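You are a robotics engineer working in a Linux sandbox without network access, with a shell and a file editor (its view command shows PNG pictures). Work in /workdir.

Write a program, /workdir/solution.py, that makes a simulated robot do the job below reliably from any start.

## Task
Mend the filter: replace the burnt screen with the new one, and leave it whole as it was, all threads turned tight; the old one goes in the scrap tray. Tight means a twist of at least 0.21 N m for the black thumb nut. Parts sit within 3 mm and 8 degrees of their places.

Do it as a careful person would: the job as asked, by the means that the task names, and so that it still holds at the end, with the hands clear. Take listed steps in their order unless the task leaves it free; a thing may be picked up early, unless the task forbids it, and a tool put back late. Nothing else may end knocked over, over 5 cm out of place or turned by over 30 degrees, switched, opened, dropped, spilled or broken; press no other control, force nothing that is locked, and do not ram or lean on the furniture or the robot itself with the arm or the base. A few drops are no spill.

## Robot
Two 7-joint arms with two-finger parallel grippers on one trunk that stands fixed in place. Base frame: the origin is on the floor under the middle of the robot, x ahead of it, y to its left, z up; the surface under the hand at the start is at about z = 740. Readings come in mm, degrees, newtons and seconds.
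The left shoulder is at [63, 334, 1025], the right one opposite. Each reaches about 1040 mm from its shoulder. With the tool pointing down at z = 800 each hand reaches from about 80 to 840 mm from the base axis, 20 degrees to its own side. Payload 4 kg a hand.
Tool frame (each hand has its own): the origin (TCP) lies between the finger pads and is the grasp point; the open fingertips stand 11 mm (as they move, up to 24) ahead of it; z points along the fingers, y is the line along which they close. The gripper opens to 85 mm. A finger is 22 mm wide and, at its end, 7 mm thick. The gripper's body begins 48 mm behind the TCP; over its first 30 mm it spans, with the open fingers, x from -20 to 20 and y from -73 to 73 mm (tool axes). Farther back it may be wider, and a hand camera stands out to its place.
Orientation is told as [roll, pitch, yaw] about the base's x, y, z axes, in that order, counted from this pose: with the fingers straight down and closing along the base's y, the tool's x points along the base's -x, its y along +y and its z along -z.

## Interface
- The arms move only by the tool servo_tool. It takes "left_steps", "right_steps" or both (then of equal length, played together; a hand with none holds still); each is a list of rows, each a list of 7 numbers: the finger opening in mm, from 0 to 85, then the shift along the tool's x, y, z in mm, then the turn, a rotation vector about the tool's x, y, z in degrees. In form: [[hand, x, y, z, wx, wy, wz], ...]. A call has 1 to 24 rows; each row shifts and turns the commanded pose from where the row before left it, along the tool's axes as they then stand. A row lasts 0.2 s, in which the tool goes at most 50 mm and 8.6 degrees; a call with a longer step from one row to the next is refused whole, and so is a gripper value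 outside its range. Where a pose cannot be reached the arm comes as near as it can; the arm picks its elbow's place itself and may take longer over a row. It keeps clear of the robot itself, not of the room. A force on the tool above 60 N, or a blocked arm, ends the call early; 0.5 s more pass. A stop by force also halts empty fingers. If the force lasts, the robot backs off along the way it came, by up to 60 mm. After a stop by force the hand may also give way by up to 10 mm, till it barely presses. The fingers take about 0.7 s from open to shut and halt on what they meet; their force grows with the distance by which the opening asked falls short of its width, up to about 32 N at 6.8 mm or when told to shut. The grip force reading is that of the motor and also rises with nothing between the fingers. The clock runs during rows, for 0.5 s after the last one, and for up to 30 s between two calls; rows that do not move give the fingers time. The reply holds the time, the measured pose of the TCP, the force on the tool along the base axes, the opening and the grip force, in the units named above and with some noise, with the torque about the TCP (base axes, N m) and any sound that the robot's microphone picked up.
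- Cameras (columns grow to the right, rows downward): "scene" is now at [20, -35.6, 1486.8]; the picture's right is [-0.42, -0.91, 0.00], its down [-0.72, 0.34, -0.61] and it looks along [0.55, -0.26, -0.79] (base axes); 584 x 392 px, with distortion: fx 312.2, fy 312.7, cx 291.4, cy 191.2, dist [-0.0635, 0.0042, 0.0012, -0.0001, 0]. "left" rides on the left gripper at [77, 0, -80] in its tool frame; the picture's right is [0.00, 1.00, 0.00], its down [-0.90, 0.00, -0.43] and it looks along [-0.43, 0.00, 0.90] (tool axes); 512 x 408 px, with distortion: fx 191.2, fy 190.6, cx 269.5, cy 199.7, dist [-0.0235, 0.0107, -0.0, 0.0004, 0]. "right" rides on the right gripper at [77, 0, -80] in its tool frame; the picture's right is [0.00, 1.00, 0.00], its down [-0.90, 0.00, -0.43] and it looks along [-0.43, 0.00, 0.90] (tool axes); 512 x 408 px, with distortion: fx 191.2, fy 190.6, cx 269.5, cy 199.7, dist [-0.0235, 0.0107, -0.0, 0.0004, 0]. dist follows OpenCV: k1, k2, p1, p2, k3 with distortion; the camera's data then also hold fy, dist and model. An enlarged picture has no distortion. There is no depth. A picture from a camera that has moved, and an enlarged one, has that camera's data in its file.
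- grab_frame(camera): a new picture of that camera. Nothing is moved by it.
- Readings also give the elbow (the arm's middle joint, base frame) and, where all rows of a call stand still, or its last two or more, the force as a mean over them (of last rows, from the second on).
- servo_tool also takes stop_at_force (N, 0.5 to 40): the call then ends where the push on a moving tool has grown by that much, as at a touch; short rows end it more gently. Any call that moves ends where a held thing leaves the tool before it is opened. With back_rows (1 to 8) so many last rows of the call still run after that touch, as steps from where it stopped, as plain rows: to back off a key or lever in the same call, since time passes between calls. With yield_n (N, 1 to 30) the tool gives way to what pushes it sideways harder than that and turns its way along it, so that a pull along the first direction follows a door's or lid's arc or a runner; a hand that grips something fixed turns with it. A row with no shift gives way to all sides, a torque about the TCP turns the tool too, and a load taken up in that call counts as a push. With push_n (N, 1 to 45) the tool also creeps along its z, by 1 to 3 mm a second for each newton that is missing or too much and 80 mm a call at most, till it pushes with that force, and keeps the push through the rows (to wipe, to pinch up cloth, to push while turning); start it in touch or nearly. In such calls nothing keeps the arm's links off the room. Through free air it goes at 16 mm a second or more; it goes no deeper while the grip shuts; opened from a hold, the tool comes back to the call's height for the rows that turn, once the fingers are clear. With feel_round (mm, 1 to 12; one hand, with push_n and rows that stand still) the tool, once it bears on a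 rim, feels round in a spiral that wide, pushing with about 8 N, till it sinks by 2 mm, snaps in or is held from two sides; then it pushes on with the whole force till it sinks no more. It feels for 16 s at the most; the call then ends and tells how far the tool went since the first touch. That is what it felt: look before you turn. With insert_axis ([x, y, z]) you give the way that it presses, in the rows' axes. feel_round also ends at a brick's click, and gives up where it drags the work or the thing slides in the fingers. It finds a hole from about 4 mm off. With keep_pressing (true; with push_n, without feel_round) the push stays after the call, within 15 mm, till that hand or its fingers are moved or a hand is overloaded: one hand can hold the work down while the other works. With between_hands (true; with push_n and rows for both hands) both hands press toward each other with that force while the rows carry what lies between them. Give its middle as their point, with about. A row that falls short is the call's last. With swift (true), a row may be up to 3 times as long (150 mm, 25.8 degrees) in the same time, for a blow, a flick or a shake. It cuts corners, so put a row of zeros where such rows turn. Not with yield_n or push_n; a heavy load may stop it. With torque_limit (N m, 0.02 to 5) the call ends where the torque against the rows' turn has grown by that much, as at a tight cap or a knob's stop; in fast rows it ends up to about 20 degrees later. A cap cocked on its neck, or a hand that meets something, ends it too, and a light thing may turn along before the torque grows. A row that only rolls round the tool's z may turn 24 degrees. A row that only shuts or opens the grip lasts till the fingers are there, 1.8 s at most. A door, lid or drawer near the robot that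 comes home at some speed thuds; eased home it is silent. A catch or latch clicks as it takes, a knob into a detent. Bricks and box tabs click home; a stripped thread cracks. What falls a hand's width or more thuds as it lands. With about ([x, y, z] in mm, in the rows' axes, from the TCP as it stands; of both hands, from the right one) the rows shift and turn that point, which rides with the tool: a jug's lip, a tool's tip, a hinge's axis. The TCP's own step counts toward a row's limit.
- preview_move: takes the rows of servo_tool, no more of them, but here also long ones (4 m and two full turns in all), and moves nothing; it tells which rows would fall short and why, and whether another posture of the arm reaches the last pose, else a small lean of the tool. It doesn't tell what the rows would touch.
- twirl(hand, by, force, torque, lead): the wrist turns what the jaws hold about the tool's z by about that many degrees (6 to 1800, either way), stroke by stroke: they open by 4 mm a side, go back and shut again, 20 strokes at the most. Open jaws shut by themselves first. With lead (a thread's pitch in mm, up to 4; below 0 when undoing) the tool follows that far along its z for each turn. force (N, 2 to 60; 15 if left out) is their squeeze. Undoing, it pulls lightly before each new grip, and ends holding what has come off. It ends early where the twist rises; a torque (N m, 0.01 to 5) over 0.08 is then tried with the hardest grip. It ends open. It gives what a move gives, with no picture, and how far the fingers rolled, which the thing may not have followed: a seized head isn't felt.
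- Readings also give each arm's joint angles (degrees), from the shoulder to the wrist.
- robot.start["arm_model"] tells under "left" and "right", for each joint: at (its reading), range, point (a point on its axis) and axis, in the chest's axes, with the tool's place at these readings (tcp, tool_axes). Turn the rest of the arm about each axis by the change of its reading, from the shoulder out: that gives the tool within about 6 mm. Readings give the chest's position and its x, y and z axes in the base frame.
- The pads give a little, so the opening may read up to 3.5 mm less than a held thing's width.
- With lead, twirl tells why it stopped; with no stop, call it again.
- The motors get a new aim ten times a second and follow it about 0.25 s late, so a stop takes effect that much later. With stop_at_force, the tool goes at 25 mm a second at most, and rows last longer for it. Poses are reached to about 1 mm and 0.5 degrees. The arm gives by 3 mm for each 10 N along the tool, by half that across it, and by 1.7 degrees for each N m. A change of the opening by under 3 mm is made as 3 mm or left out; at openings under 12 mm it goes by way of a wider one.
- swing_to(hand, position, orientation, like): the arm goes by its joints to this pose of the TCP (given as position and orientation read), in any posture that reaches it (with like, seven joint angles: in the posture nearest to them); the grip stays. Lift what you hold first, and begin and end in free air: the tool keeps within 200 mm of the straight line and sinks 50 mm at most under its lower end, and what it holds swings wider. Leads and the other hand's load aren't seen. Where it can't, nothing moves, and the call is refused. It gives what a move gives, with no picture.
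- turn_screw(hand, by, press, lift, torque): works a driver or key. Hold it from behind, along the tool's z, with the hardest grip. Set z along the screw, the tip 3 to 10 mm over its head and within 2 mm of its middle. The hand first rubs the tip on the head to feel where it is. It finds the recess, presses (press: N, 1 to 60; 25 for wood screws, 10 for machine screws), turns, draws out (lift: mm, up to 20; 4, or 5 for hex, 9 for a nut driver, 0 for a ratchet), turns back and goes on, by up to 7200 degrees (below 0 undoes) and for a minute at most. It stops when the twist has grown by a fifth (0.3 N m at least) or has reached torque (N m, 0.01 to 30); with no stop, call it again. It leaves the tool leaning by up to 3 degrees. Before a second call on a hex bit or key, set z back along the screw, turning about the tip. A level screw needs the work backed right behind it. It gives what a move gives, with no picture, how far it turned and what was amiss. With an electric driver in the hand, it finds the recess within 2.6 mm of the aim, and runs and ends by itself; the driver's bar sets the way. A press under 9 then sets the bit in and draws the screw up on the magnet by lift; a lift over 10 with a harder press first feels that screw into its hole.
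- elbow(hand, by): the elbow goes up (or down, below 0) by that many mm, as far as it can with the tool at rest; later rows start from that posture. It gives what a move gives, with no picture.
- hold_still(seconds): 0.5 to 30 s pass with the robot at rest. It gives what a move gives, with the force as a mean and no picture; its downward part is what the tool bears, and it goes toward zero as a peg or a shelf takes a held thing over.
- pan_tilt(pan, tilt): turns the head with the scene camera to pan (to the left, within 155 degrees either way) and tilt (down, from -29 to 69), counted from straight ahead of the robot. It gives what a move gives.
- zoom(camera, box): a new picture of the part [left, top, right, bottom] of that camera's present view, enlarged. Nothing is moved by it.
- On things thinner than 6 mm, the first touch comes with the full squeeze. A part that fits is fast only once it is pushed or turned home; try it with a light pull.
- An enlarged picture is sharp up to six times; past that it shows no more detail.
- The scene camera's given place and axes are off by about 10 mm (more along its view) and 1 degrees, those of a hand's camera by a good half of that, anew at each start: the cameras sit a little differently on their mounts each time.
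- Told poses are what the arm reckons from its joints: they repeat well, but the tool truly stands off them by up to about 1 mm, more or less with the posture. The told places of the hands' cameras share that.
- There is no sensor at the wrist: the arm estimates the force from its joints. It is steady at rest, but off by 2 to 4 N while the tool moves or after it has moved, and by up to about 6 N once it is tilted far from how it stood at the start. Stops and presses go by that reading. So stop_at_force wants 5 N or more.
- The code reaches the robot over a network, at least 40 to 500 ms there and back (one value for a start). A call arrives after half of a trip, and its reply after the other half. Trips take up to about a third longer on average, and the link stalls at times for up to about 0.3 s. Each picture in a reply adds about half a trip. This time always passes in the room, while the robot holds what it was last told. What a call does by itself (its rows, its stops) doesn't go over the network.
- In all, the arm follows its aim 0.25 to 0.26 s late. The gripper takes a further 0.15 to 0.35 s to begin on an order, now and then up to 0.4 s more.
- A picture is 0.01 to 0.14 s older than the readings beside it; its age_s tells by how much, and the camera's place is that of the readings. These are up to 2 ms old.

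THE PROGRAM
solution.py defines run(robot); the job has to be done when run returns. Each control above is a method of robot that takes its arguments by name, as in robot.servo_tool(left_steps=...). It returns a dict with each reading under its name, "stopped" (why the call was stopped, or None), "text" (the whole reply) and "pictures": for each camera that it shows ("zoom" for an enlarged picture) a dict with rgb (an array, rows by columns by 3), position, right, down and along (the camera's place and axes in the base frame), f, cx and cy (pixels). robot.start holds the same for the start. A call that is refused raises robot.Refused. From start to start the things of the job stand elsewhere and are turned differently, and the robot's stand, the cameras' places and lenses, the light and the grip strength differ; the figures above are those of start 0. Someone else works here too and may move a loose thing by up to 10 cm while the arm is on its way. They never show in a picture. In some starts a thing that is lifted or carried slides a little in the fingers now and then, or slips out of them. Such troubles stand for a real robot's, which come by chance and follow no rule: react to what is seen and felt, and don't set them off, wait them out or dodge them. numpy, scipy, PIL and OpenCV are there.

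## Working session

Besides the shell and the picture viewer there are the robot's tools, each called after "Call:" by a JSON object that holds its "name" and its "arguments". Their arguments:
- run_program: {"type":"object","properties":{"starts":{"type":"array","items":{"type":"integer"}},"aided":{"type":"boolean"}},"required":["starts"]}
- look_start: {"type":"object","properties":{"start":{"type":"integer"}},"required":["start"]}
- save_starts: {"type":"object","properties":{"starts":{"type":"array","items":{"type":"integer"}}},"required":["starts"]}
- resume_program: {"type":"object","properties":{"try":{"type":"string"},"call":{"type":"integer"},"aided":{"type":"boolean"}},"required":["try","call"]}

Start 0 reads:
time: 0.0
left_position: [375.5, 24.0, 1041.4]
left_orientation: [0.0, 0.0, 0.0]
left_force: [0.0, 0.0, 0.0]
left_moment: [0.0, 0.0, 0.0]
left_width: 85.3
left_grasp_force: 0.0
left_joint angles: [38.9, 18.8, -7.1, 84.7, 2.4, 76.6, 133.8]
left_elbow: [167.9, 250.2, 1423.0]
right_position: [437.7, -454.4, 1036.3]
right_orientation: [0.1, -0.2, -0.2]
right_force: [0.0, 0.0, 0.0]
right_moment: [0.0, 0.0, 0.0]
right_width: 85.3
right_grasp_force: 0.1
right_joint angles: [18.6, 16.0, 48.6, 94.6, -12.5, 74.9, -147.9]
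right_elbow: [176.0, -299.0, 1428.0]
chest position: [0.1, 0.0, 1024.8]
chest axes: [[1.0, -0.0002, 0.0], [0.0002, 1.0, 0.0], [0.0, 0.0, 1.0]]
head pan, tilt: [-25.1, 52.4]
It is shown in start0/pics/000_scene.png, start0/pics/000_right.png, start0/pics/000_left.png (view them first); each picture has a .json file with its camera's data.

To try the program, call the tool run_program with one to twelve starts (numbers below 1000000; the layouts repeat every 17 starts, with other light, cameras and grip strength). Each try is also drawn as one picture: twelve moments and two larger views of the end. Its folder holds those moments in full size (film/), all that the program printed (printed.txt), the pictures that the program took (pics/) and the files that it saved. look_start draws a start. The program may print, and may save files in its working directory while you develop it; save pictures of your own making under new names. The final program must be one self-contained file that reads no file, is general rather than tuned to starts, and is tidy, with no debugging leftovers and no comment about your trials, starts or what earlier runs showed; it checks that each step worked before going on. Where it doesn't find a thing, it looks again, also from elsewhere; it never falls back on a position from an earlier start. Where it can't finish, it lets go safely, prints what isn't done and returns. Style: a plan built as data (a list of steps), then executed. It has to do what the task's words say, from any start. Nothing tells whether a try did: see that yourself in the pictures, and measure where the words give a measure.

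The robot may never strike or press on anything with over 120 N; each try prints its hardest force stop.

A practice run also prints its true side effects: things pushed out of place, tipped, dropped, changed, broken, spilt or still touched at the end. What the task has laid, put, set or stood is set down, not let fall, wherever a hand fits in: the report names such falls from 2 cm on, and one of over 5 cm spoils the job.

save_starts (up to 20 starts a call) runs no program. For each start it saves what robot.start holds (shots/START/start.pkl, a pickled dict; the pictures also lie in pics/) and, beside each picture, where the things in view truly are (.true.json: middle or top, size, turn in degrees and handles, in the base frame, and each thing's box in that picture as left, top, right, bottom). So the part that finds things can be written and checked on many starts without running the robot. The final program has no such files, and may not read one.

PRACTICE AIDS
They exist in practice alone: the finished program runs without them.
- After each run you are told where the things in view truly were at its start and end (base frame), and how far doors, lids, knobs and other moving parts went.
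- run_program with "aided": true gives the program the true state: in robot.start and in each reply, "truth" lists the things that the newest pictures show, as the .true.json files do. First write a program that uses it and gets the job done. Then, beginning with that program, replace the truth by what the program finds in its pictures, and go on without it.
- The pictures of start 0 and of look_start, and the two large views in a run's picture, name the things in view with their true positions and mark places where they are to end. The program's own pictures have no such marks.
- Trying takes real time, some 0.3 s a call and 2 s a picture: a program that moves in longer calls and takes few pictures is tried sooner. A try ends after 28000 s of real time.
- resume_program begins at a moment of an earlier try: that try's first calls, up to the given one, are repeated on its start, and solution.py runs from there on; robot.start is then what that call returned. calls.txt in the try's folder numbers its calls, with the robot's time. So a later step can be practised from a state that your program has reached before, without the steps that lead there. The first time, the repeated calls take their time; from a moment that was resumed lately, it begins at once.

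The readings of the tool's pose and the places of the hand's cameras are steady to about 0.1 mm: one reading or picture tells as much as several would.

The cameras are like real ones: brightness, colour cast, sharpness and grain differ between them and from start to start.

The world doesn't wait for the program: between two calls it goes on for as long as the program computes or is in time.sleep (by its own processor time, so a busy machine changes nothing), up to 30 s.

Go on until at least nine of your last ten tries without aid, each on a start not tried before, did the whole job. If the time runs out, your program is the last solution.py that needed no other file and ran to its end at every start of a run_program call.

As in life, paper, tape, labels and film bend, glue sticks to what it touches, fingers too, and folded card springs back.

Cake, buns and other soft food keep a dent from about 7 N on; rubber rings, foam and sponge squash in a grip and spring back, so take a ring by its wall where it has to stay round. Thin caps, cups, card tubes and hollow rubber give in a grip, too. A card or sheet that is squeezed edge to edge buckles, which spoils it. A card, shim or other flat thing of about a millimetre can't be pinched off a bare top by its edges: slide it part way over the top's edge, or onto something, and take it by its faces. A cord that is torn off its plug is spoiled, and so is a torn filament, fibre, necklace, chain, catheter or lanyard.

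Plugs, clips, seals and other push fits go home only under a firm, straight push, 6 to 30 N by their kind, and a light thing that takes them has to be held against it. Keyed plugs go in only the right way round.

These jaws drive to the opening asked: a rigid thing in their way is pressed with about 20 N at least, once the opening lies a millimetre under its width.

```bash
cd /workdir; ls -laR . | head -60; cat start0/pics/*.json; nproc; python3 -V
```

```text
.:
total 16
drwxr-xr-x  4 agent agent 4096 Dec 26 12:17 .
drwxr-xr-x 22 root  root  4096 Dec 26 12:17 ..
drwxr-xr-x  2 agent agent 4096 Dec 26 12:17 pics
drwxr-xr-x  3 agent agent 4096 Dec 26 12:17 start0

./pics:
total 8
drwxr-xr-x 2 agent agent 4096 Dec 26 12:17 .
drwxr-xr-x 4 agent agent 4096 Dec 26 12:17 ..

./start0:
total 12
drwxr-xr-x 3 agent agent 4096 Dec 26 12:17 .
drwxr-xr-x 4 agent agent 4096 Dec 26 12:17 ..
drwxr-xr-x 2 agent agent 4096 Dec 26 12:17 pics

./start0/pics:
total 904
drwxr-xr-x 2 agent agent   4096 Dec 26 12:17 .
drwxr-xr-x 3 agent agent   4096 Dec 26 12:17 ..
-rw-r--r-- 1 agent agent    270 Jan  1  1970 000_left.json
-rw-r--r-- 1 agent agent 285982 Jan  1  1970 000_left.png
-rw-r--r-- 1 agent agent    270 Jan  1  1970 000_right.json
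-rw-r--r-- 1 agent agent 252071 Jan  1  1970 000_right.png
-rw-r--r-- 1 agent agent    274 Jan  1  1970 000_scene.json
-rw-r--r-- 1 agent agent 360812 Jan  1  1970 000_scene.png
{"position": [298.7, 23.4, 1121.6], "right": [0.0006, 1.0, -0.0004], "down": [0.9028, -0.0003, 0.4301], "along": [0.4301, -0.0006, -0.9028], "f": 191.2, "cx": 269.5, "cy": 199.7, "fy": 190.6, "dist": [-0.0235, 0.0107, -0.0, 0.0004, 0], "model": "radial", "age_s": 0.026}{"position": [360.3, -455.1, 1116.1], "right": [0.0029, 1.0, 0.0019], "down": [0.9017, -0.0035, 0.4324], "along": [0.4324, 0.0005, -0.9017], "f": 191.2, "cx": 269.5, "cy": 199.7, "fy": 190.6, "dist": [-0.0235, 0.0107, -0.0, 0.0004, 0], "model": "radial", "age_s": 0.027}{"position": [20.0, -35.6, 1486.8], "right": [-0.4241, -0.9056, 0.0], "down": [-0.7177, 0.3361, -0.6099], "along": [0.5523, -0.2587, -0.7925], "f": 312.2, "cx": 291.4, "cy": 191.2, "fy": 312.7, "dist": [-0.0635, 0.0042, 0.0012, -0.0001, 0], "model": "radial", "age_s": 0.03}2
Python 3.13.15
```

View /workdir/start0/pics/000_scene.png

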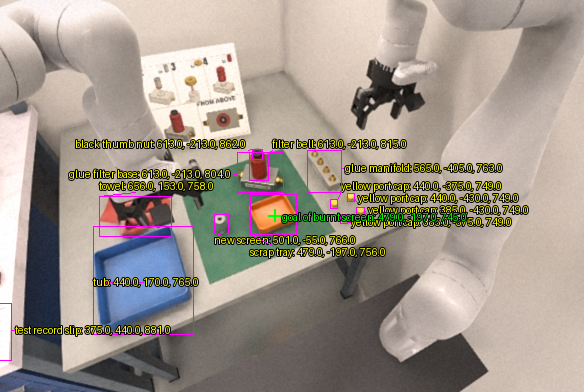

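View /workdir/start0/pics/000_right.png

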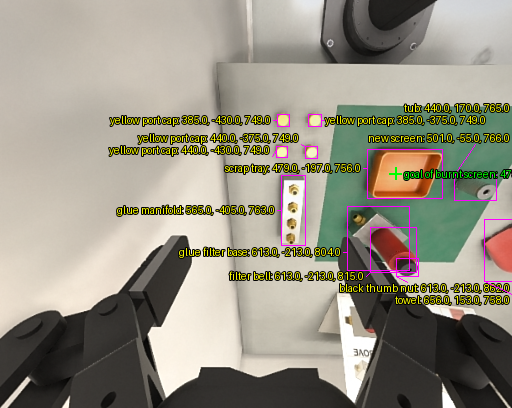

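View /workdir/start0/pics/000_left.png

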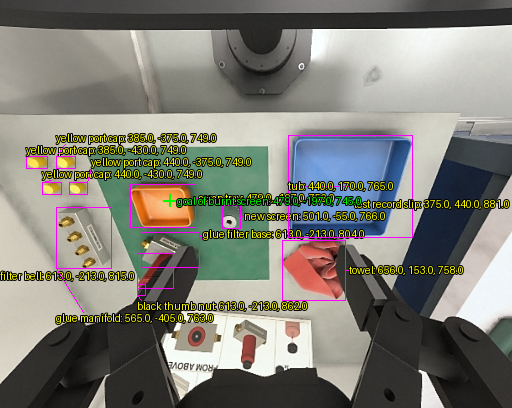

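Call:
{"name": "save_starts", "arguments": {"starts": [0,1,2,3,4,5,6,7,8,9,10,11,12,13,14,15,16]}}

```text
shots/0: start.pkl, pics/000_scene.true.json, pics/000_right.true.json, pics/000_left.true.json
shots/1: start.pkl, pics/000_scene.true.json, pics/000_right.true.json, pics/000_left.true.json
shots/2: start.pkl, pics/000_scene.true.json, pics/000_right.true.json, pics/000_left.true.json
shots/3: start.pkl, pics/000_scene.true.json, pics/000_right.true.json, pics/000_left.true.json
shots/4: start.pkl, pics/000_scene.true.json, pics/000_right.true.json, pics/000_left.true.json
shots/5: start.pkl, pics/000_scene.true.json, pics/000_right.true.json, pics/000_left.true.json
shots/6: start.pkl, pics/000_scene.true.json, pics/000_right.true.json, pics/000_left.true.json
shots/7: start.pkl, pics/000_scene.true.json, pics/000_right.true.json, pics/000_left.true.json
shots/8: start.pkl, pics/000_scene.true.json, pics/000_right.true.json, pics/000_left.true.json
shots/9: start.pkl, pics/000_scene.true.json, pics/000_right.true.json, pics/000_left.true.json
shots/10: start.pkl, pics/000_scene.true.json, pics/000_right.true.json, pics/000_left.true.json
shots/11: start.pkl, pics/000_scene.true.json, pics/000_right.true.json, pics/000_left.true.json
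shots/12: start.pkl, pics/000_scene.true.json, pics/000_right.true.json, pics/000_left.true.json
shots/13: start.pkl, pics/000_scene.true.json, pics/000_right.true.json, pics/000_left.true.json
shots/14: start.pkl, pics/000_scene.true.json, pics/000_right.true.json, pics/000_left.true.json
shots/15: start.pkl, pics/000_scene.true.json, pics/000_right.true.json, pics/000_left.true.json
shots/16: start.pkl, pics/000_scene.true.json, pics/000_right.true.json, pics/000_left.true.json
```

```bash
cd /workdir; ls -R shots | head -30; cat shots/0/pics/*scene.true.json; python3 -c "
import pickle
d=pickle.load(open('shots/0/start.pkl','rb'))
for k,v in d.items():
    if k!='pictures': print(k,':',v)
for k,v in d['pictures'].items(): print(k,{a:(b if a!='rgb' else b.shape) for a,b in v.items()})
"
```

```text
shots:
0
1
10
11
12
13
14
15
16
2
3
4
5
6
7
8
9

shots/0:
pics
start.pkl

shots/0/pics:
000_left.json
000_left.png
000_left.true.json
000_right.json
000_right.png
000_right.true.json
{"time_s": 0.0, "things": [{"name": "glue filter base", "centre": [613.0, -213.0, 804.0], "size": [140.0, 68.0, 126.0], "yaw": -125.0, "tilt": 0, "foot_top_z": [741.0, 867.0], "box": [237, 152, 283, 192]}, {"name": "new screen", "centre": [501.0, -55.0, 766.0], "size": [30.0, 30.0, 50.0], "yaw": -99.0, "tilt": 0, "foot_top_z": [741.0, 791.0], "box": [214, 214, 228, 233]}, {"name": "filter bell", "centre": [613.0, -213.0, 815.0], "size": [47.0, 47.0, 75.0], "yaw": -125.0, "tilt": 0, "foot_top_z": [778.0, 853.0], "box": [249, 152, 268, 180]}, {"name": "black thumb nut", "centre": [613.0, -213.0, 862.0], "size": [30.0, 30.0, 18.0], "yaw": -125.0, "tilt": 0, "foot_top_z": [853.0, 871.0], "box": [252, 149, 262, 159]}, {"name": "scrap tray", "top": [479.0, -197.0, 745.0], "size": [102.0, 82.0], "yaw":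 -90.0}, {"name": "yellow port cap", "centre": [440.0, -430.0, 749.0], "size": [20.0, 20.0, 17.0], "yaw": -90.0, "tilt": 0, "foot_top_z": [740.0, 757.0], "box": [347, 193, 354, 201]}, {"name": "yellow port cap", "centre": [385.0, -430.0, 749.0], "size": [20.0, 20.0, 17.0], "yaw": -90.0, "tilt": 0, "foot_top_z": [740.0, 757.0], "box": [356, 207, 364, 216]}, {"name": "yellow port cap", "centre": [440.0, -375.0, 749.0], "size": [20.0, 20.0, 17.0], "yaw": -90.0, "tilt": 0, "foot_top_z": [740.0, 757.0], "box": [330, 199, 337, 208]}, {"name": "yellow port cap", "centre": [385.0, -375.0, 749.0], "size": [20.0, 20.0, 17.0], "yaw": -90.0, "tilt": 0, "foot_top_z": [740.0, 757.0], "box": [340, 214, 347, 223]}, {"name": "glue manifold", "centre": [565.0, -405.0, 763.0], "size": [150.0, 40.0, 47.0], "yaw": 180.0, "tilt": 0, "foot_top_z": [740.0, 787.0], "box": [307, 150, 341, 192]}, {"name": "tub", "centre": [440.0, 170.0, 765.0], "size": [200.0, 200.0, 50.0], "yaw": -90.0, "tilt": 0, "foot_top_z": [740.0, 790.0], "box": [93, 226, 193, 334]}, {"name": "scrap tray", "centre": [479.0, -197.0, 756.0], "size": [110.0, 90.0, 30.0], "yaw": -90.0, "tilt": 0, "foot_top_z": [741.0, 771.0], "box": [250, 194, 296, 234]}, {"name": "towel", "centre": [656.0, 153.0, 758.0], "corners": [[731.0, 199.0, 792.0], [676.0, 267.0, 741.0], [578.0, 176.0, 759.0], [649.0, 57.0, 751.0]], "top_z": 801.0, "own_corners": [[639.0, 156.0, 741.0], [630.0, 84.0, 743.0], [608.0, 94.0, 749.0], [676.0, 267.0, 741.0]], "lies_open": 0.24, "box": [99, 196, 171, 236]}, {"name": "test record slip", "centre": [375.0, 440.0, 881.0], "corners": [[425.0, 406.0, 880.0], [425.0, 474.0, 880.0], [325.0, 474.0, 880.0], [325.0, 406.0, 881.0]], "top_z": 882.0, "own_corners": [[325.0, 474.0, 880.0], [325.0, 406.0, 881.0], [425.0, 406.0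, 880.0], [425.0, 474.0, 880.0]], "lies_open": 1.0, "box": [-14, 303, 11, 360]}]}stopped : None
text : time: 0.0
left_position: [375.5, 24.0, 1041.4]
left_orientation: [0.0, 0.0, 0.0]
left_force: [0.0, 0.0, 0.0]
left_moment: [0.0, 0.0, 0.0]
left_width: 85.3
left_grasp_force: 0.0
left_joint angles: [38.9, 18.8, -7.1, 84.7, 2.4, 76.6, 133.8]
left_elbow: [167.9, 250.2, 1423.0]
right_position: [437.7, -454.4, 1036.3]
right_orientation: [0.1, -0.2, -0.2]
right_force: [0.0, 0.0, 0.0]
right_moment: [0.0, 0.0, 0.0]
right_width: 85.3
right_grasp_force: 0.1
right_joint angles: [18.6, 16.0, 48.6, 94.6, -12.5, 74.9, -147.9]
right_elbow: [176.0, -299.0, 1428.0]
chest position: [0.1, 0.0, 1024.8]
chest axes: [[1.0, -0.0002, 0.0], [0.0002, 1.0, 0.0], [0.0, 0.0, 1.0]]
head pan, tilt: [-25.1, 52.4]
time : 0.0
left_position : [375.5, 24.0, 1041.4]
left_orientation : [0.0, 0.0, 0.0]
left_force : [0.0, 0.0, 0.0]
left_moment : [0.0, 0.0, 0.0]
left_width : 85.3
left_grasp_force : 0.0
left_joint angles : [38.9, 18.8, -7.1, 84.7, 2.4, 76.6, 133.8]
left_elbow : [167.9, 250.2, 1423.0]
right_position : [437.7, -454.4, 1036.3]
right_orientation : [0.1, -0.2, -0.2]
right_force : [0.0, 0.0, 0.0]
right_moment : [0.0, 0.0, 0.0]
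right_width : 85.3
right_grasp_force : 0.1
right_joint angles : [18.6, 16.0, 48.6, 94.6, -12.5, 74.9, -147.9]
right_elbow : [176.0, -299.0, 1428.0]
chest position : [0.1, 0.0, 1024.8]
chest axes : [[1.0, -0.0002, 0.0], [0.0002, 1.0, 0.0], [0.0, 0.0, 1.0]]
head pan, tilt : [-25.1, 52.4]
arm_model : {'left': {'at': [38.87, 18.8, -7.15, 84.71, 2.37, 76.6, 133.83], 'range': [[-175.0, 175.0], [-126.0, 126.0], [-175.0, 175.0], [2.0, 145.0], [-175.0, 175.0], [-117.0, 117.0], [-175.0, 175.0]], 'point': [[60.0, 330.0, -128.4], [63.4, 334.2, 0.0], [120.2, 296.6, 199.2], [168.4, 249.6, 398.6], [304.2, 98.8, 350.7], [375.5, 24.3, 326.2], [375.5, 24.1, 158.7]], 'axis': [[0.0, 0.0, -1.0], [0.6276, 0.7786, 0.0], [0.2509, -0.2023, 0.9466], [0.7144, 0.6986, -0.0401], [0.6736, -0.7021, -0.2311], [0.7216, 0.6923, 0.0002], [0.0007, -0.0004, -1.0]], 'slides': [False, False, False, False, False, False, False], 'tcp': [375.6, 24.1, 16.7], 'tool_axes': [[-1.0, 0.0004, -0.0007], [0.0004, 1.0, -0.0004], [0.0007, -0.0004, -1.0]]}, 'right': {'at': [18.55, 15.96, 48.63, 94.6, -12.52, 74.94, -147.92], 'range': [[-175.0, 175.0], [-126.0, 126.0], [-175.0, 175.0], [2.0, 145.0], [-175.0, 175.0], [-117.0, 117.0], [-175.0, 175.0]], 'point': [[60.0, -330.0, -128.4], [61.7, -335.1, 0.0], [118.6, -322.7, 202.3], [176.4, -298.9, 403.2], [349.9, -400.7, 348.1], [436.6, -455.1, 320.8], [437.2, -454.6, 153.3]], 'axis': [[0.0, 0.0, 1.0], [-0.3182, 0.948, 0.0], [-0.2607, -0.0875, -0.9615], [0.4738, 0.8561, -0.2063], [-0.8176, 0.5147, 0.2582], [0.5335, 0.8458, 0.0031], [-0.0031, -0.0017, 1.0]], 'slides': [False, False, False, False, False, False, False], 'tcp': [437.6, -454.4, 11.3], 'tool_axes': [[-1.0, 0.0027, -0.0031], [0.0027, 1.0, 0.0017], [0.0031, 0.0017, -1.0]]}}
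scene {'position': array([  20. ,  -35.6, 1486.8]), 'right': array([-0.4241, -0.9056,  0.    ]), 'down': array([-0.7177,  0.3361, -0.6099]), 'along': array([ 0.5523, -0.2587, -0.7925]), 'f': 312.2, 'cx': 291.4, 'cy': 191.2, 'fy': 312.7, 'dist': array([-0.0635,  0.0042,  0.0012, -0.0001,  0.    ]), 'model': 'radial', 'age_s': 0.03, 'rgb': (392, 584, 3)}
right {'position': array([ 360.3, -455.1, 1116.1]), 'right': array([0.0029, 1.    , 0.0019]), 'down': array([ 0.9017, -0.0035,  0.4324]), 'along': array([ 4.324e-01,  5.000e-04, -9.017e-01]), 'f': 191.2, 'cx': 269.5, 'cy': 199.7, 'fy': 190.6, 'dist': array([-0.0235,  0.0107, -0.    ,  0.0004,  0.    ]), 'model': 'radial', 'age_s': 0.027, 'rgb': (408, 512, 3)}
left {'position': array([ 298.7,   23.4, 1121.6]), 'right': array([ 6.e-04,  1.e+00, -4.e-04]), 'down': array([ 9.028e-01, -3.000e-04,  4.301e-01]), 'along': array([ 4.301e-01, -6.000e-04, -9.028e-01]), 'f': 191.2, 'cx': 269.5, 'cy': 199.7, 'fy': 190.6, 'dist': array([-0.0235,  0.0107, -0.    ,  0.0004,  0.    ]), 'model': 'radial', 'age_s': 0.026, 'rgb': (408, 512, 3)}
```

```bash
cd /workdir; mkdir -p tmp; cat > tmp/sum.py <<'E'
import json,pickle,numpy as np,cv2
ims=[]
for s in range(17):
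    d=pickle.load(open(f'shots/{s}/start.pkl','rb'))
    T={}
    for c in ['scene','left','right']:
        for t in json.load(open(f'shots/{s}/pics/000_{c}.true.json'))['things']:
            if 'centre' in t: T[t['name']]=t
    print(s,'L',d['left_position'],d['left_orientation'],'R',d['right_position'],d['right_orientation'],d['head pan, tilt'],d['chest position'])
    for n,t in T.items():
        if n in('glue filter base','new screen','filter bell','black thumb nut','scrap tray'): print('    ',n,t['centre'],t.get('size'),t.get('yaw'),t.get('foot_top_z'))
    print('     others',[n for n in T if n not in ('glue filter base','new screen','filter bell','black thumb nut','scrap tray')])
    im=d['pictures']['scene']['rgb'].copy(); cv2.putText(im,str(s),(5,25),0,1,(255,0,0),2); ims.append(im)
ims.append(ims[0]*0)
for k in range(2):
    g=np.vstack([np.hstack(ims[k*9+i*3:k*9+i*3+3]) for i in range(3)])
    cv2.imwrite(f'tmp/g{k}.png',g[...,::-1])
E
python3 tmp/sum.py
```

```text
0 L [375.5, 24.0, 1041.4] [0.0, 0.0, 0.0] R [437.7, -454.4, 1036.3] [0.1, -0.2, -0.2] [-25.1, 52.4] [0.1, 0.0, 1024.8]
     glue filter base [613.0, -213.0, 804.0] [140.0, 68.0, 126.0] -125.0 [741.0, 867.0]
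     new screen [501.0, -55.0, 766.0] [30.0, 30.0, 50.0] -99.0 [741.0, 791.0]
     filter bell [613.0, -213.0, 815.0] [47.0, 47.0, 75.0] -125.0 [778.0, 853.0]
     black thumb nut [613.0, -213.0, 862.0] [30.0, 30.0, 18.0] -125.0 [853.0, 871.0]
     scrap tray [479.0, -197.0, 756.0] [110.0, 90.0, 30.0] -90.0 [741.0, 771.0]
     others ['yellow port cap', 'glue manifold', 'tub', 'towel', 'test record slip']
1 L [542.4, 23.2, 1093.7] [-0.1, 0.0, -0.1] R [476.9, -382.1, 1049.8] [0.0, -0.1, 0.0] [-12.3, 47.3] [0.0, 0.0, 1024.9]
     glue filter base [716.0, -238.0, 804.0] [140.0, 68.0, 126.0] -105.0 [741.0, 867.0]
     new screen [673.0, -42.0, 766.0] [30.0, 30.0, 50.0] -82.0 [741.0, 791.0]
     filter bell [716.0, -238.0, 815.0] [47.0, 47.0, 75.0] -105.0 [778.0, 853.0]
     black thumb nut [716.0, -238.0, 862.0] [30.0, 30.0, 18.0] -105.0 [853.0, 871.0]
     scrap tray [579.0, -256.0, 756.0] [110.0, 90.0, 30.0] -93.0 [741.0, 771.0]
     others ['yellow port cap', 'tub', 'glue manifold', 'towel']
2 L [450.4, 91.6, 1119.3] [0.0, 0.0, 0.0] R [442.3, -315.4, 1051.3] [-0.1, 0.0, 0.1] [-6.1, 55.6] [-0.1, 0.0, 1024.7]
     glue filter base [473.0, -80.0, 804.0] [140.0, 68.0, 126.0] -100.0 [741.0, 867.0]
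     new screen [608.0, -38.0, 766.0] [30.0, 30.0, 50.0] -98.0 [741.0, 791.0]
     filter bell [473.0, -80.0, 815.0] [47.0, 47.0, 75.0] -100.0 [778.0, 853.0]
     black thumb nut [473.0, -80.0, 862.0] [30.0, 30.0, 18.0] -100.0 [853.0, 871.0]
     scrap tray [513.0, -237.0, 756.0] [110.0, 90.0, 30.0] -76.0 [741.0, 771.0]
     others ['yellow port cap', 'glue manifold', 'tub', 'test record slip', 'rubber stamp', 'towel']
3 L [450.5, 92.6, 1034.8] [0.0, 0.0, 0.0] R [495.7, -383.4, 1081.5] [0.1, 0.0, 0.0] [1.1, 59.1] [0.1, -0.0, 1024.8]
     glue filter base [557.0, -119.0, 804.0] [140.0, 68.0, 126.0] -137.0 [741.0, 867.0]
     new screen [472.0, 20.0, 766.0] [30.0, 30.0, 50.0] -95.0 [741.0, 791.0]
     filter bell [557.0, -119.0, 815.0] [47.0, 47.0, 75.0] -137.0 [778.0, 853.0]
     black thumb nut [557.0, -119.0, 862.0] [30.0, 30.0, 18.0] -137.0 [853.0, 871.0]
     scrap tray [402.0, -197.0, 756.0] [110.0, 90.0, 30.0] -79.0 [741.0, 771.0]
     others ['tub', 'glue manifold', 'towel', 'yellow port cap', 'leaflet', 'rubber stamp', 'test record slip']
4 L [541.6, 50.2, 1107.9] [0.1, 0.0, 0.0] R [519.7, -350.7, 1027.8] [0.0, -0.1, 0.0] [-9.4, 51.6] [-0.1, 0.1, 1024.9]
     glue filter base [626.0, -195.0, 804.0] [140.0, 68.0, 126.0] -75.0 [741.0, 867.0]
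     new screen [606.0, -15.0, 766.0] [30.0, 30.0, 50.0] -73.0 [741.0, 791.0]
     filter bell [626.0, -195.0, 815.0] [47.0, 47.0, 75.0] -75.0 [778.0, 853.0]
     black thumb nut [626.0, -195.0, 862.0] [30.0, 30.0, 18.0] -75.0 [853.0, 871.0]
     scrap tray [499.0, -221.0, 756.0] [110.0, 90.0, 30.0] -79.0 [741.0, 771.0]
     others ['yellow port cap', 'glue manifold', 'tub', 'towel']
5 L [455.0, 64.5, 1119.3] [0.0, 0.0, -0.1] R [512.9, -381.9, 1049.2] [-0.1, -0.1, 0.1] [-5.3, 51.3] [0.1, -0.2, 1024.9]
     glue filter base [667.0, -161.0, 804.0] [140.0, 68.0, 126.0] -73.0 [741.0, 867.0]
     new screen [578.0, 23.0, 766.0] [30.0, 30.0, 50.0] -74.0 [741.0, 791.0]
     filter bell [667.0, -161.0, 815.0] [47.0, 47.0, 75.0] -73.0 [778.0, 853.0]
     black thumb nut [667.0, -161.0, 862.0] [30.0, 30.0, 18.0] -73.0 [853.0, 871.0]
     scrap tray [521.0, -185.0, 756.0] [110.0, 90.0, 30.0] -100.0 [741.0, 771.0]
     others ['yellow port cap', 'glue manifold', 'tub']
6 L [445.9, 113.8, 1131.9] [0.0, 0.0, 0.1] R [436.5, -323.4, 1096.0] [0.0, -0.1, 0.1] [-3.6, 54.9] [0.1, -0.1, 1024.8]
     glue filter base [602.0, -168.0, 804.0] [140.0, 68.0, 126.0] -109.0 [741.0, 867.0]
     new screen [535.0, 23.0, 766.0] [30.0, 30.0, 50.0] -118.0 [741.0, 791.0]
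     filter bell [602.0, -168.0, 815.0] [47.0, 47.0, 75.0] -109.0 [778.0, 853.0]
     black thumb nut [602.0, -168.0, 862.0] [30.0, 30.0, 18.0] -109.0 [853.0, 871.0]
     scrap tray [427.0, -153.0, 756.0] [110.0, 90.0, 30.0] -90.0 [741.0, 771.0]
     others ['yellow port cap', 'glue manifold', 'tub', 'towel']
7 L [541.2, 46.9, 1115.9] [0.0, 0.0, 0.0] R [447.8, -438.7, 1117.4] [0.0, 0.0, 0.0] [-28.7, 53.2] [-0.0, -0.1, 1024.8]
     glue filter base [677.0, -272.0, 804.0] [140.0, 68.0, 126.0] -64.0 [741.0, 867.0]
     new screen [596.0, -64.0, 766.0] [30.0, 30.0, 50.0] -70.0 [741.0, 791.0]
     filter bell [677.0, -272.0, 815.0] [47.0, 47.0, 75.0] -64.0 [778.0, 853.0]
     black thumb nut [677.0, -272.0, 862.0] [30.0, 30.0, 18.0] -64.0 [853.0, 871.0]
     scrap tray [525.0, -279.0, 756.0] [110.0, 90.0, 30.0] -89.0 [741.0, 771.0]
     others ['yellow port cap', 'tub', 'rubber stamp', 'towel', 'test record slip', 'glue manifold']
8 L [376.7, 9.0, 1041.3] [0.0, 0.0, 0.0] R [501.5, -457.1, 1026.4] [-0.1, 0.0, 0.0] [-9.6, 52.2] [-0.0, 0.1, 1024.9]
     glue filter base [651.0, -191.0, 804.0] [140.0, 68.0, 126.0] -116.0 [741.0, 867.0]
     new screen [512.0, -30.0, 766.0] [30.0, 30.0, 50.0] -86.0 [741.0, 791.0]
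     filter bell [651.0, -191.0, 815.0] [47.0, 47.0, 75.0] -116.0 [778.0, 853.0]
     black thumb nut [651.0, -191.0, 862.0] [30.0, 30.0, 18.0] -116.0 [853.0, 871.0]
     scrap tray [429.0, -219.0, 756.0] [110.0, 90.0, 30.0] -90.0 [741.0, 771.0]
     others ['glue manifold', 'yellow port cap', 'tub', 'towel']
9 L [442.9, 124.6, 1084.0] [-0.1, 0.0, 0.0] R [486.3, -242.8, 1047.8] [0.0, -0.1, 0.0] [-6.3, 50.5] [0.1, 0.1, 1024.7]
     glue filter base [671.0, -53.0, 804.0] [140.0, 68.0, 126.0] -121.0 [741.0, 867.0]
     new screen [545.0, 31.0, 766.0] [30.0, 30.0, 50.0] -71.0 [741.0, 791.0]
     filter bell [671.0, -53.0, 815.0] [47.0, 47.0, 75.0] -121.0 [778.0, 853.0]
     black thumb nut [671.0, -53.0, 862.0] [30.0, 30.0, 18.0] -121.0 [853.0, 871.0]
     scrap tray [521.0, -160.0, 756.0] [110.0, 90.0, 30.0] -111.0 [741.0, 771.0]
     others ['yellow port cap', 'glue manifold', 'tub', 'test record slip', 'towel', 'rubber stamp']
10 L [449.9, 94.6, 1077.3] [0.0, 0.0, 0.0] R [395.7, -234.6, 1114.4] [0.1, -0.1, 0.0] [-12.2, 50.2] [-0.1, 0.2, 1024.8]
     glue filter base [661.0, -86.0, 804.0] [140.0, 68.0, 126.0] -46.0 [741.0, 867.0]
     new screen [553.0, 29.0, 766.0] [30.0, 30.0, 50.0] -81.0 [741.0, 791.0]
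     filter bell [661.0, -86.0, 815.0] [47.0, 47.0, 75.0] -46.0 [778.0, 853.0]
     black thumb nut [661.0, -86.0, 862.0] [30.0, 30.0, 18.0] -46.0 [853.0, 871.0]
     scrap tray [485.0, -207.0, 756.0] [110.0, 90.0, 30.0] -85.0 [741.0, 771.0]
     others ['tub', 'yellow port cap', 'towel', 'glue manifold', 'test record slip']
11 L [517.8, 164.0, 1030.1] [0.0, 0.0, 0.0] R [460.8, -287.7, 1076.0] [0.0, 0.0, 0.0] [-4.3, 58.9] [0.1, -0.1, 1024.9]
     glue filter base [598.0, -66.0, 804.0] [140.0, 68.0, 126.0] -107.0 [741.0, 867.0]
     new screen [433.0, 19.0, 766.0] [30.0, 30.0, 50.0] -77.0 [741.0, 791.0]
     filter bell [598.0, -66.0, 815.0] [47.0, 47.0, 75.0] -107.0 [778.0, 853.0]
     black thumb nut [598.0, -66.0, 862.0] [30.0, 30.0, 18.0] -107.0 [853.0, 871.0]
     scrap tray [409.0, -175.0, 756.0] [110.0, 90.0, 30.0] -64.0 [741.0, 771.0]
     others ['towel', 'tub', 'glue manifold', 'yellow port cap', 'rubber stamp', 'test record slip', 'leaflet']
12 L [444.9, 115.2, 1117.8] [0.0, 0.0, 0.0] R [415.3, -350.3, 1134.6] [0.0, 0.0, -0.1] [-17.1, 47.9] [0.1, 0.2, 1024.9]
     glue filter base [729.0, -156.0, 804.0] [140.0, 68.0, 126.0] -77.0 [741.0, 867.0]
     new screen [707.0, -37.0, 766.0] [30.0, 30.0, 50.0] -106.0 [741.0, 791.0]
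     filter bell [729.0, -156.0, 815.0] [47.0, 47.0, 75.0] -77.0 [778.0, 853.0]
     black thumb nut [729.0, -156.0, 862.0] [30.0, 30.0, 18.0] -77.0 [853.0, 871.0]
     scrap tray [578.0, -223.0, 756.0] [110.0, 90.0, 30.0] -84.0 [741.0, 771.0]
     others ['tub', 'yellow port cap', 'test record slip', 'rubber stamp']
13 L [540.4, 56.2, 1073.8] [0.0, 0.0, 0.0] R [489.0, -347.2, 1092.4] [0.0, -0.1, 0.0] [-4.6, 54.0] [0.0, -0.2, 1024.9]
     glue filter base [604.0, -137.0, 804.0] [140.0, 68.0, 126.0] -94.0 [741.0, 867.0]
     new screen [572.0, 5.0, 766.0] [30.0, 30.0, 50.0] -100.0 [741.0, 791.0]
     filter bell [604.0, -137.0, 815.0] [47.0, 47.0, 75.0] -94.0 [778.0, 853.0]
     black thumb nut [604.0, -137.0, 862.0] [30.0, 30.0, 18.0] -94.0 [853.0, 871.0]
     scrap tray [486.0, -193.0, 756.0] [110.0, 90.0, 30.0] -104.0 [741.0, 771.0]
     others ['yellow port cap', 'glue manifold', 'tub', 'towel']
14 L [375.8, 11.4, 1126.9] [0.0, 0.0, -0.1] R [446.8, -440.1, 1032.9] [0.0, 0.0, 0.0] [-11.6, 53.1] [-0.2, 0.1, 1025.0]
     glue filter base [627.0, -260.0, 804.0] [140.0, 68.0, 126.0] -114.0 [741.0, 867.0]
     new screen [499.0, -75.0, 766.0] [30.0, 30.0, 50.0] -85.0 [741.0, 791.0]
     filter bell [627.0, -260.0, 815.0] [47.0, 47.0, 75.0] -114.0 [778.0, 853.0]
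     black thumb nut [627.0, -260.0, 862.0] [30.0, 30.0, 18.0] -114.0 [853.0, 871.0]
     scrap tray [457.0, -253.0, 756.0] [110.0, 90.0, 30.0] -114.0 [741.0, 771.0]
     others ['yellow port cap', 'glue manifold', 'tub']
15 L [451.0, 86.9, 1088.6] [-0.1, 0.0, -0.2] R [444.7, -312.0, 1106.8] [0.0, -0.1, 0.0] [-1.0, 51.1] [-0.0, 0.2, 1024.6]
     glue filter base [697.0, -143.0, 804.0] [140.0, 68.0, 126.0] -57.0 [741.0, 867.0]
     new screen [597.0, 23.0, 766.0] [30.0, 30.0, 50.0] -97.0 [741.0, 791.0]
     filter bell [697.0, -143.0, 815.0] [47.0, 47.0, 75.0] -57.0 [778.0, 853.0]
     black thumb nut [697.0, -143.0, 862.0] [30.0, 30.0, 18.0] -57.0 [853.0, 871.0]
     scrap tray [515.0, -186.0, 756.0] [110.0, 90.0, 30.0] -96.0 [741.0, 771.0]
     others ['yellow port cap', 'tub', 'glue manifold', 'towel']
16 L [425.9, 173.3, 1066.3] [0.0, 0.0, 0.0] R [459.8, -290.5, 1032.8] [0.0, -0.1, 0.0] [-5.7, 50.3] [-0.1, 0.1, 1024.7]
     glue filter base [669.0, -39.0, 804.0] [140.0, 68.0, 126.0] -123.0 [741.0, 867.0]
     new screen [542.0, 8.0, 766.0] [30.0, 30.0, 50.0] -65.0 [741.0, 791.0]
     filter bell [669.0, -39.0, 815.0] [47.0, 47.0, 75.0] -123.0 [778.0, 853.0]
     black thumb nut [669.0, -39.0, 862.0] [30.0, 30.0, 18.0] -123.0 [853.0, 871.0]
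     scrap tray [515.0, -152.0, 756.0] [110.0, 90.0, 30.0] -97.0 [741.0, 771.0]
     others ['yellow port cap', 'tub', 'glue manifold', 'test record slip', 'rubber stamp', 'towel']
```

View /workdir/tmp/g0.png

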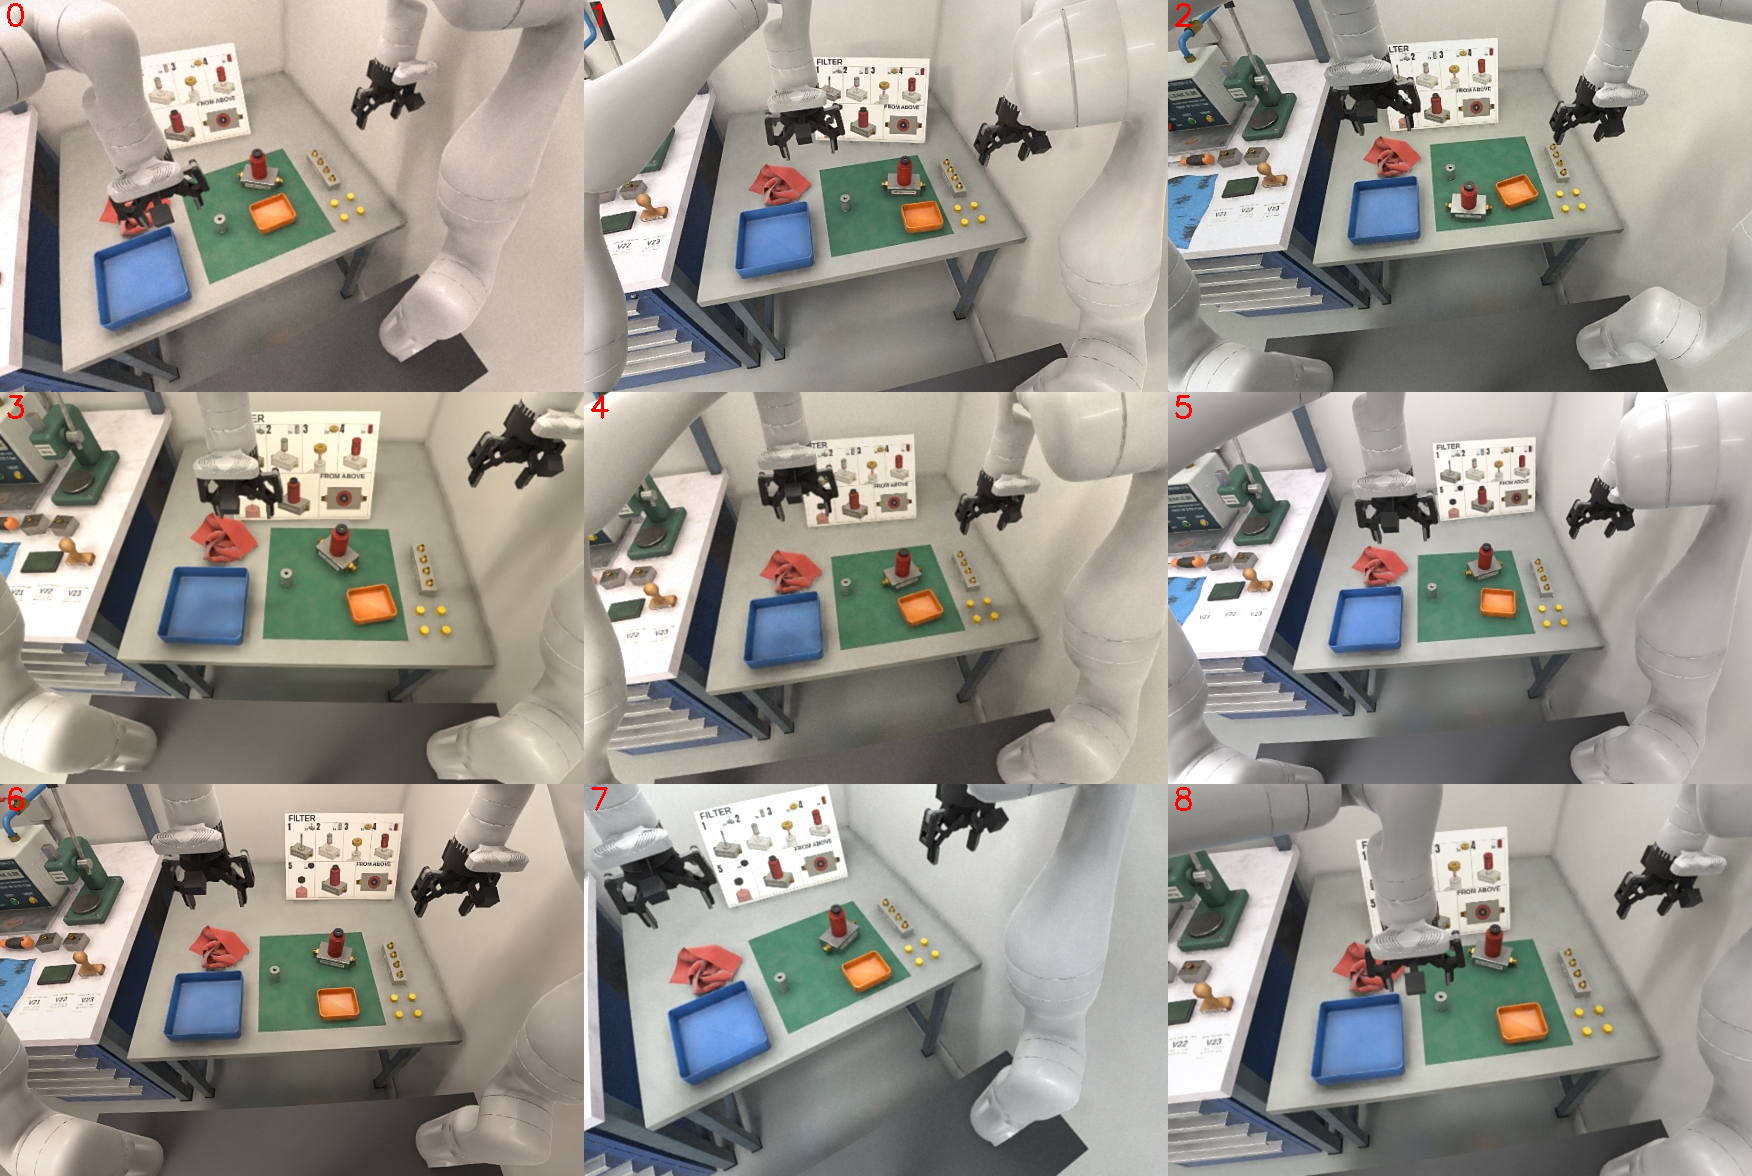

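View /workdir/tmp/g1.png

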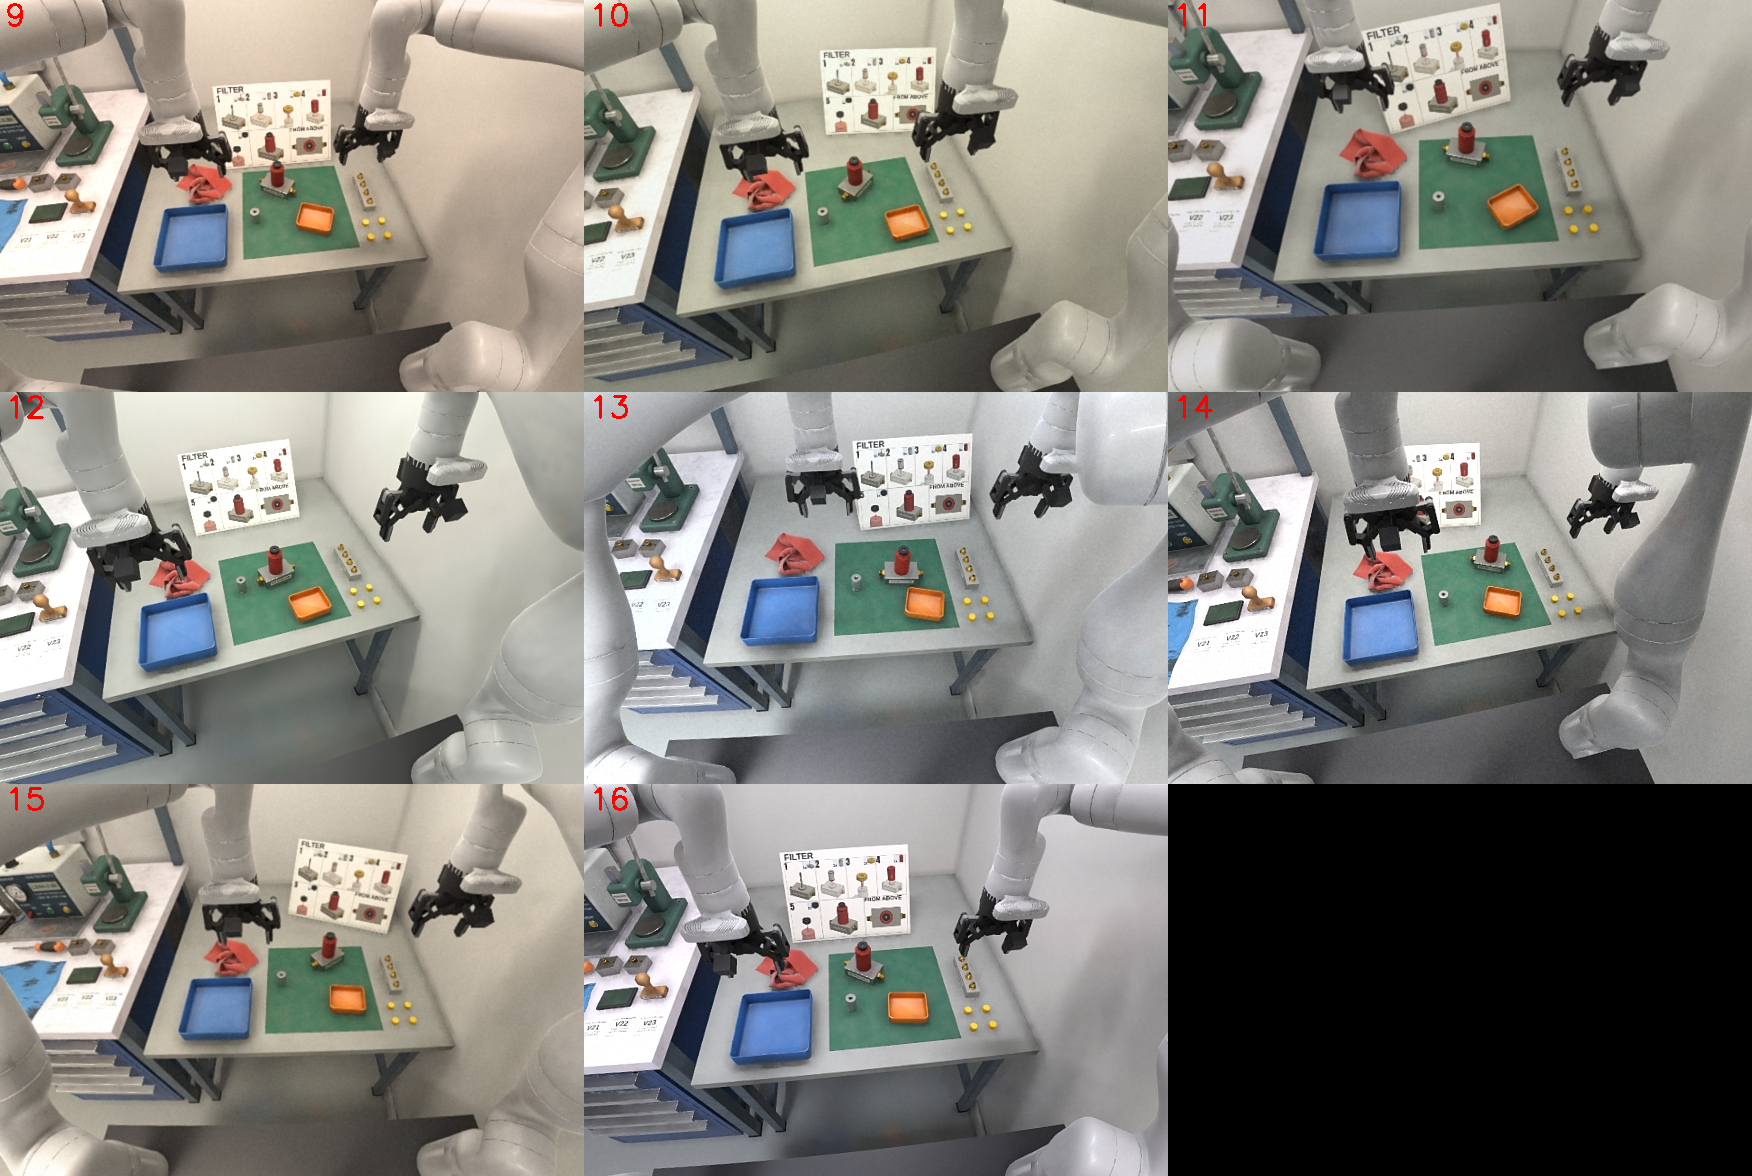

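```bash
cd /workdir; cat > solution.py <<'E'
import numpy as np, cv2
def save(n,p): cv2.imwrite(n+'.png',p['rgb'][...,::-1])
def run(robot):
    print([m for m in dir(robot) if not m.startswith('_')])
    print(robot.start.get('truth'))
    for n,b in dict(board=[280,25,410,120],b1=[280,28,345,78],b2=[335,28,400,78],b3=[280,72,345,120],b4=[335,72,400,120],filt=[300,135,370,190],scr=[250,170,300,210]).items():
        r=robot.zoom(camera='scene',box=b)
        p=r['pictures']['zoom']
        print(n,{k:(v if k!='rgb' else v.shape) for k,v in p.items()}, r.keys())
        save('z_'+n,p)
    print(r['text'])
    r=robot.servo_tool(right_steps=[[85,0,10,0,0,0,0]])
    print(r['text'], r.keys(), r['pictures'].keys())
    r=robot.preview_move(right_steps=[[85,0,10,0,0,0,0]])
    print(r)
E
```

```text
(no output)
```

Call:
{"name": "run_program", "arguments": {"starts": [6], "aided": true}}

```text
start 6: the program ran to its end; ended at 2 s after 9 calls; force stops 0; side effects: none; picture: runs/002_start6/film.png
truly, at the start (base frame, mm): glue filter base middle [602.0, -168.0, 804.0], turned -109.0 degrees; new screen middle [535.0, 23.0, 766.0], turned -118.0 degrees; filter bell middle [602.0, -168.0, 815.0], turned -109.0 degrees; black thumb nut middle [602.0, -168.0, 862.0], turned -109.0 degrees; scrap tray top [427.0, -153.0, 745.0], turned -90.0 degrees; yellow port cap middle [440.0, -325.0, 749.0], turned -90.0 degrees; yellow port cap middle [385.0, -325.0, 749.0], turned -90.0 degrees; yellow port cap middle [440.0, -380.0, 749.0], turned -90.0 degrees; yellow port cap middle [385.0, -380.0, 749.0], turned -90.0 degrees; glue manifold middle [565.0, -355.0, 763.0], turned 180.0 degrees; scrap tray middle [427.0, -153.0, 756.0], turned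 -90.0 degrees; tub middle [440.0, 220.0, 765.0], turned -90.0 degrees; towel middle [656.0, 204.0, 758.0], its own corners [[639.0, 206.0, 741.0], [630.0, 134.0, 743.0], [608.0, 144.0, 749.0], [676.0, 318.0, 741.0]], 24% lying open
truly, at the end (base frame, mm): glue filter base middle [602.0, -168.0, 804.0], turned -109.0 degrees; new screen middle [535.0, 23.0, 766.0], turned -118.0 degrees; filter bell middle [602.0, -168.0, 815.0], turned -109.0 degrees; black thumb nut middle [602.0, -168.0, 862.0], turned -109.0 degrees; scrap tray top [427.0, -153.0, 745.0], turned -90.0 degrees; yellow port cap middle [440.0, -325.0, 749.0], turned -90.0 degrees; yellow port cap middle [385.0, -325.0, 749.0], turned -90.0 degrees; yellow port cap middle [440.0, -380.0, 749.0], turned -90.0 degrees; yellow port cap middle [385.0, -380.0, 749.0], turned -90.0 degrees; glue manifold middle [565.0, -355.0, 763.0], turned 180.0 degrees; scrap tray middle [427.0, -153.0, 756.0], turned -90.0 degrees; tub middle [440.0, 220.0, 765.0], turned -90.0 degrees; towel middle [656.0, 204.0, 758.0], its own corners [[639.0, 206.0, 741.0], [630.0, 134.0, 743.0], [608.0, 144.0, 749.0], [676.0, 318.0, 741.0]], 24% lying open
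left_position', 'left_orientation', 'left_force', 'left_moment', 'left_width', 'left_grasp_force', 'left_joint angles', 'left_elbow', 'right_position', 'right_orientation', 'right_force', 'right_moment', 'right_width', 'right_grasp_force', 'right_joint angles', 'right_elbow', "right joints allow a turn about the tool's z of", 'chest position', 'chest axes', 'head pan, tilt', 'truth', 'pictures']) dict_keys([])
{'stopped': None, 'text': 'every row is in reach', 'every row is in reach': '', 'truth': [{'name': 'glue filter base', 'centre': [602.0, -168.0, 804.0], 'size': [140.0, 68.0, 126.0], 'yaw': -109.0, 'tilt': 0, 'foot_top_z': [741.0, 867.0]}, {'name': 'new screen', 'centre': [535.0, 23.0, 766.0], 'size': [30.0, 30.0, 50.0], 'yaw': -118.0, 'tilt': 0, 'foot_top_z': [741.0, 791.0]}, {'name': 'filter bell', 'centre': [602.0, -168.0, 815.0], 'size': [47.0, 47.0, 75.0], 'yaw': -109.0, 'tilt': 0, 'foot_top_z': [778.0, 853.0]}, {'name': 'black thumb nut', 'centre': [602.0, -168.0, 862.0], 'size': [30.0, 30.0, 18.0], 'yaw': -109.0, 'tilt': 0, 'foot_top_z': [853.0, 871.0]}, {'name': 'scrap tray', 'top': [427.0, -153.0, 745.0], 'size': [102.0, 82.0], 'yaw': -90.0}, {'name': 'yellow port cap', 'centre': [440.0, -325.0, 749.0], 'size': [20.0, 20.0, 17.0], 'yaw': -90.0, 'tilt': 0, 'foot_top_z': [740.0, 757.0]}, {'name': 'yellow port cap', 'centre': [385.0, -325.0, 749.0], 'size': [20.0, 20.0, 17.0], 'yaw': -90.0, 'tilt': 0, 'foot_top_z': [740.0, 757.0]}, {'name': 'yellow port cap', 'centre': [440.0, -380.0, 749.0], 'size': [20.0, 20.0, 17.0], 'yaw': -90.0, 'tilt': 0, 'foot_top_z': [740.0, 757.0]}, {'name': 'yellow port cap', 'centre': [385.0, -380.0, 749.0], 'size': [20.0, 20.0, 17.0], 'yaw': -90.0, 'tilt': 0, 'foot_top_z': [740.0, 757.0]}, {'name': 'glue manifold', 'centre': [565.0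, -355.0, 763.0], 'size': [150.0, 40.0, 47.0], 'yaw': 180.0, 'tilt': 0, 'foot_top_z': [740.0, 787.0]}, {'name': 'scrap tray', 'centre': [427.0, -153.0, 756.0], 'size': [110.0, 90.0, 30.0], 'yaw': -90.0, 'tilt': 0, 'foot_top_z': [741.0, 771.0]}, {'name': 'tub', 'centre': [440.0, 220.0, 765.0], 'size': [200.0, 200.0, 50.0], 'yaw': -90.0, 'tilt': 0, 'foot_top_z': [740.0, 790.0]}, {'name': 'towel', 'centre': [656.0, 204.0, 758.0], 'corners': [[731.0, 249.0, 792.0], [676.0, 318.0, 741.0], [578.0, 226.0, 759.0], [649.0, 107.0, 751.0]], 'top_z': 801.0, 'own_corners': [[639.0, 206.0, 741.0], [630.0, 134.0, 743.0], [608.0, 144.0, 749.0], [676.0, 318.0, 741.0]], 'lies_open': 0.24}], 'pictures': {}}
```

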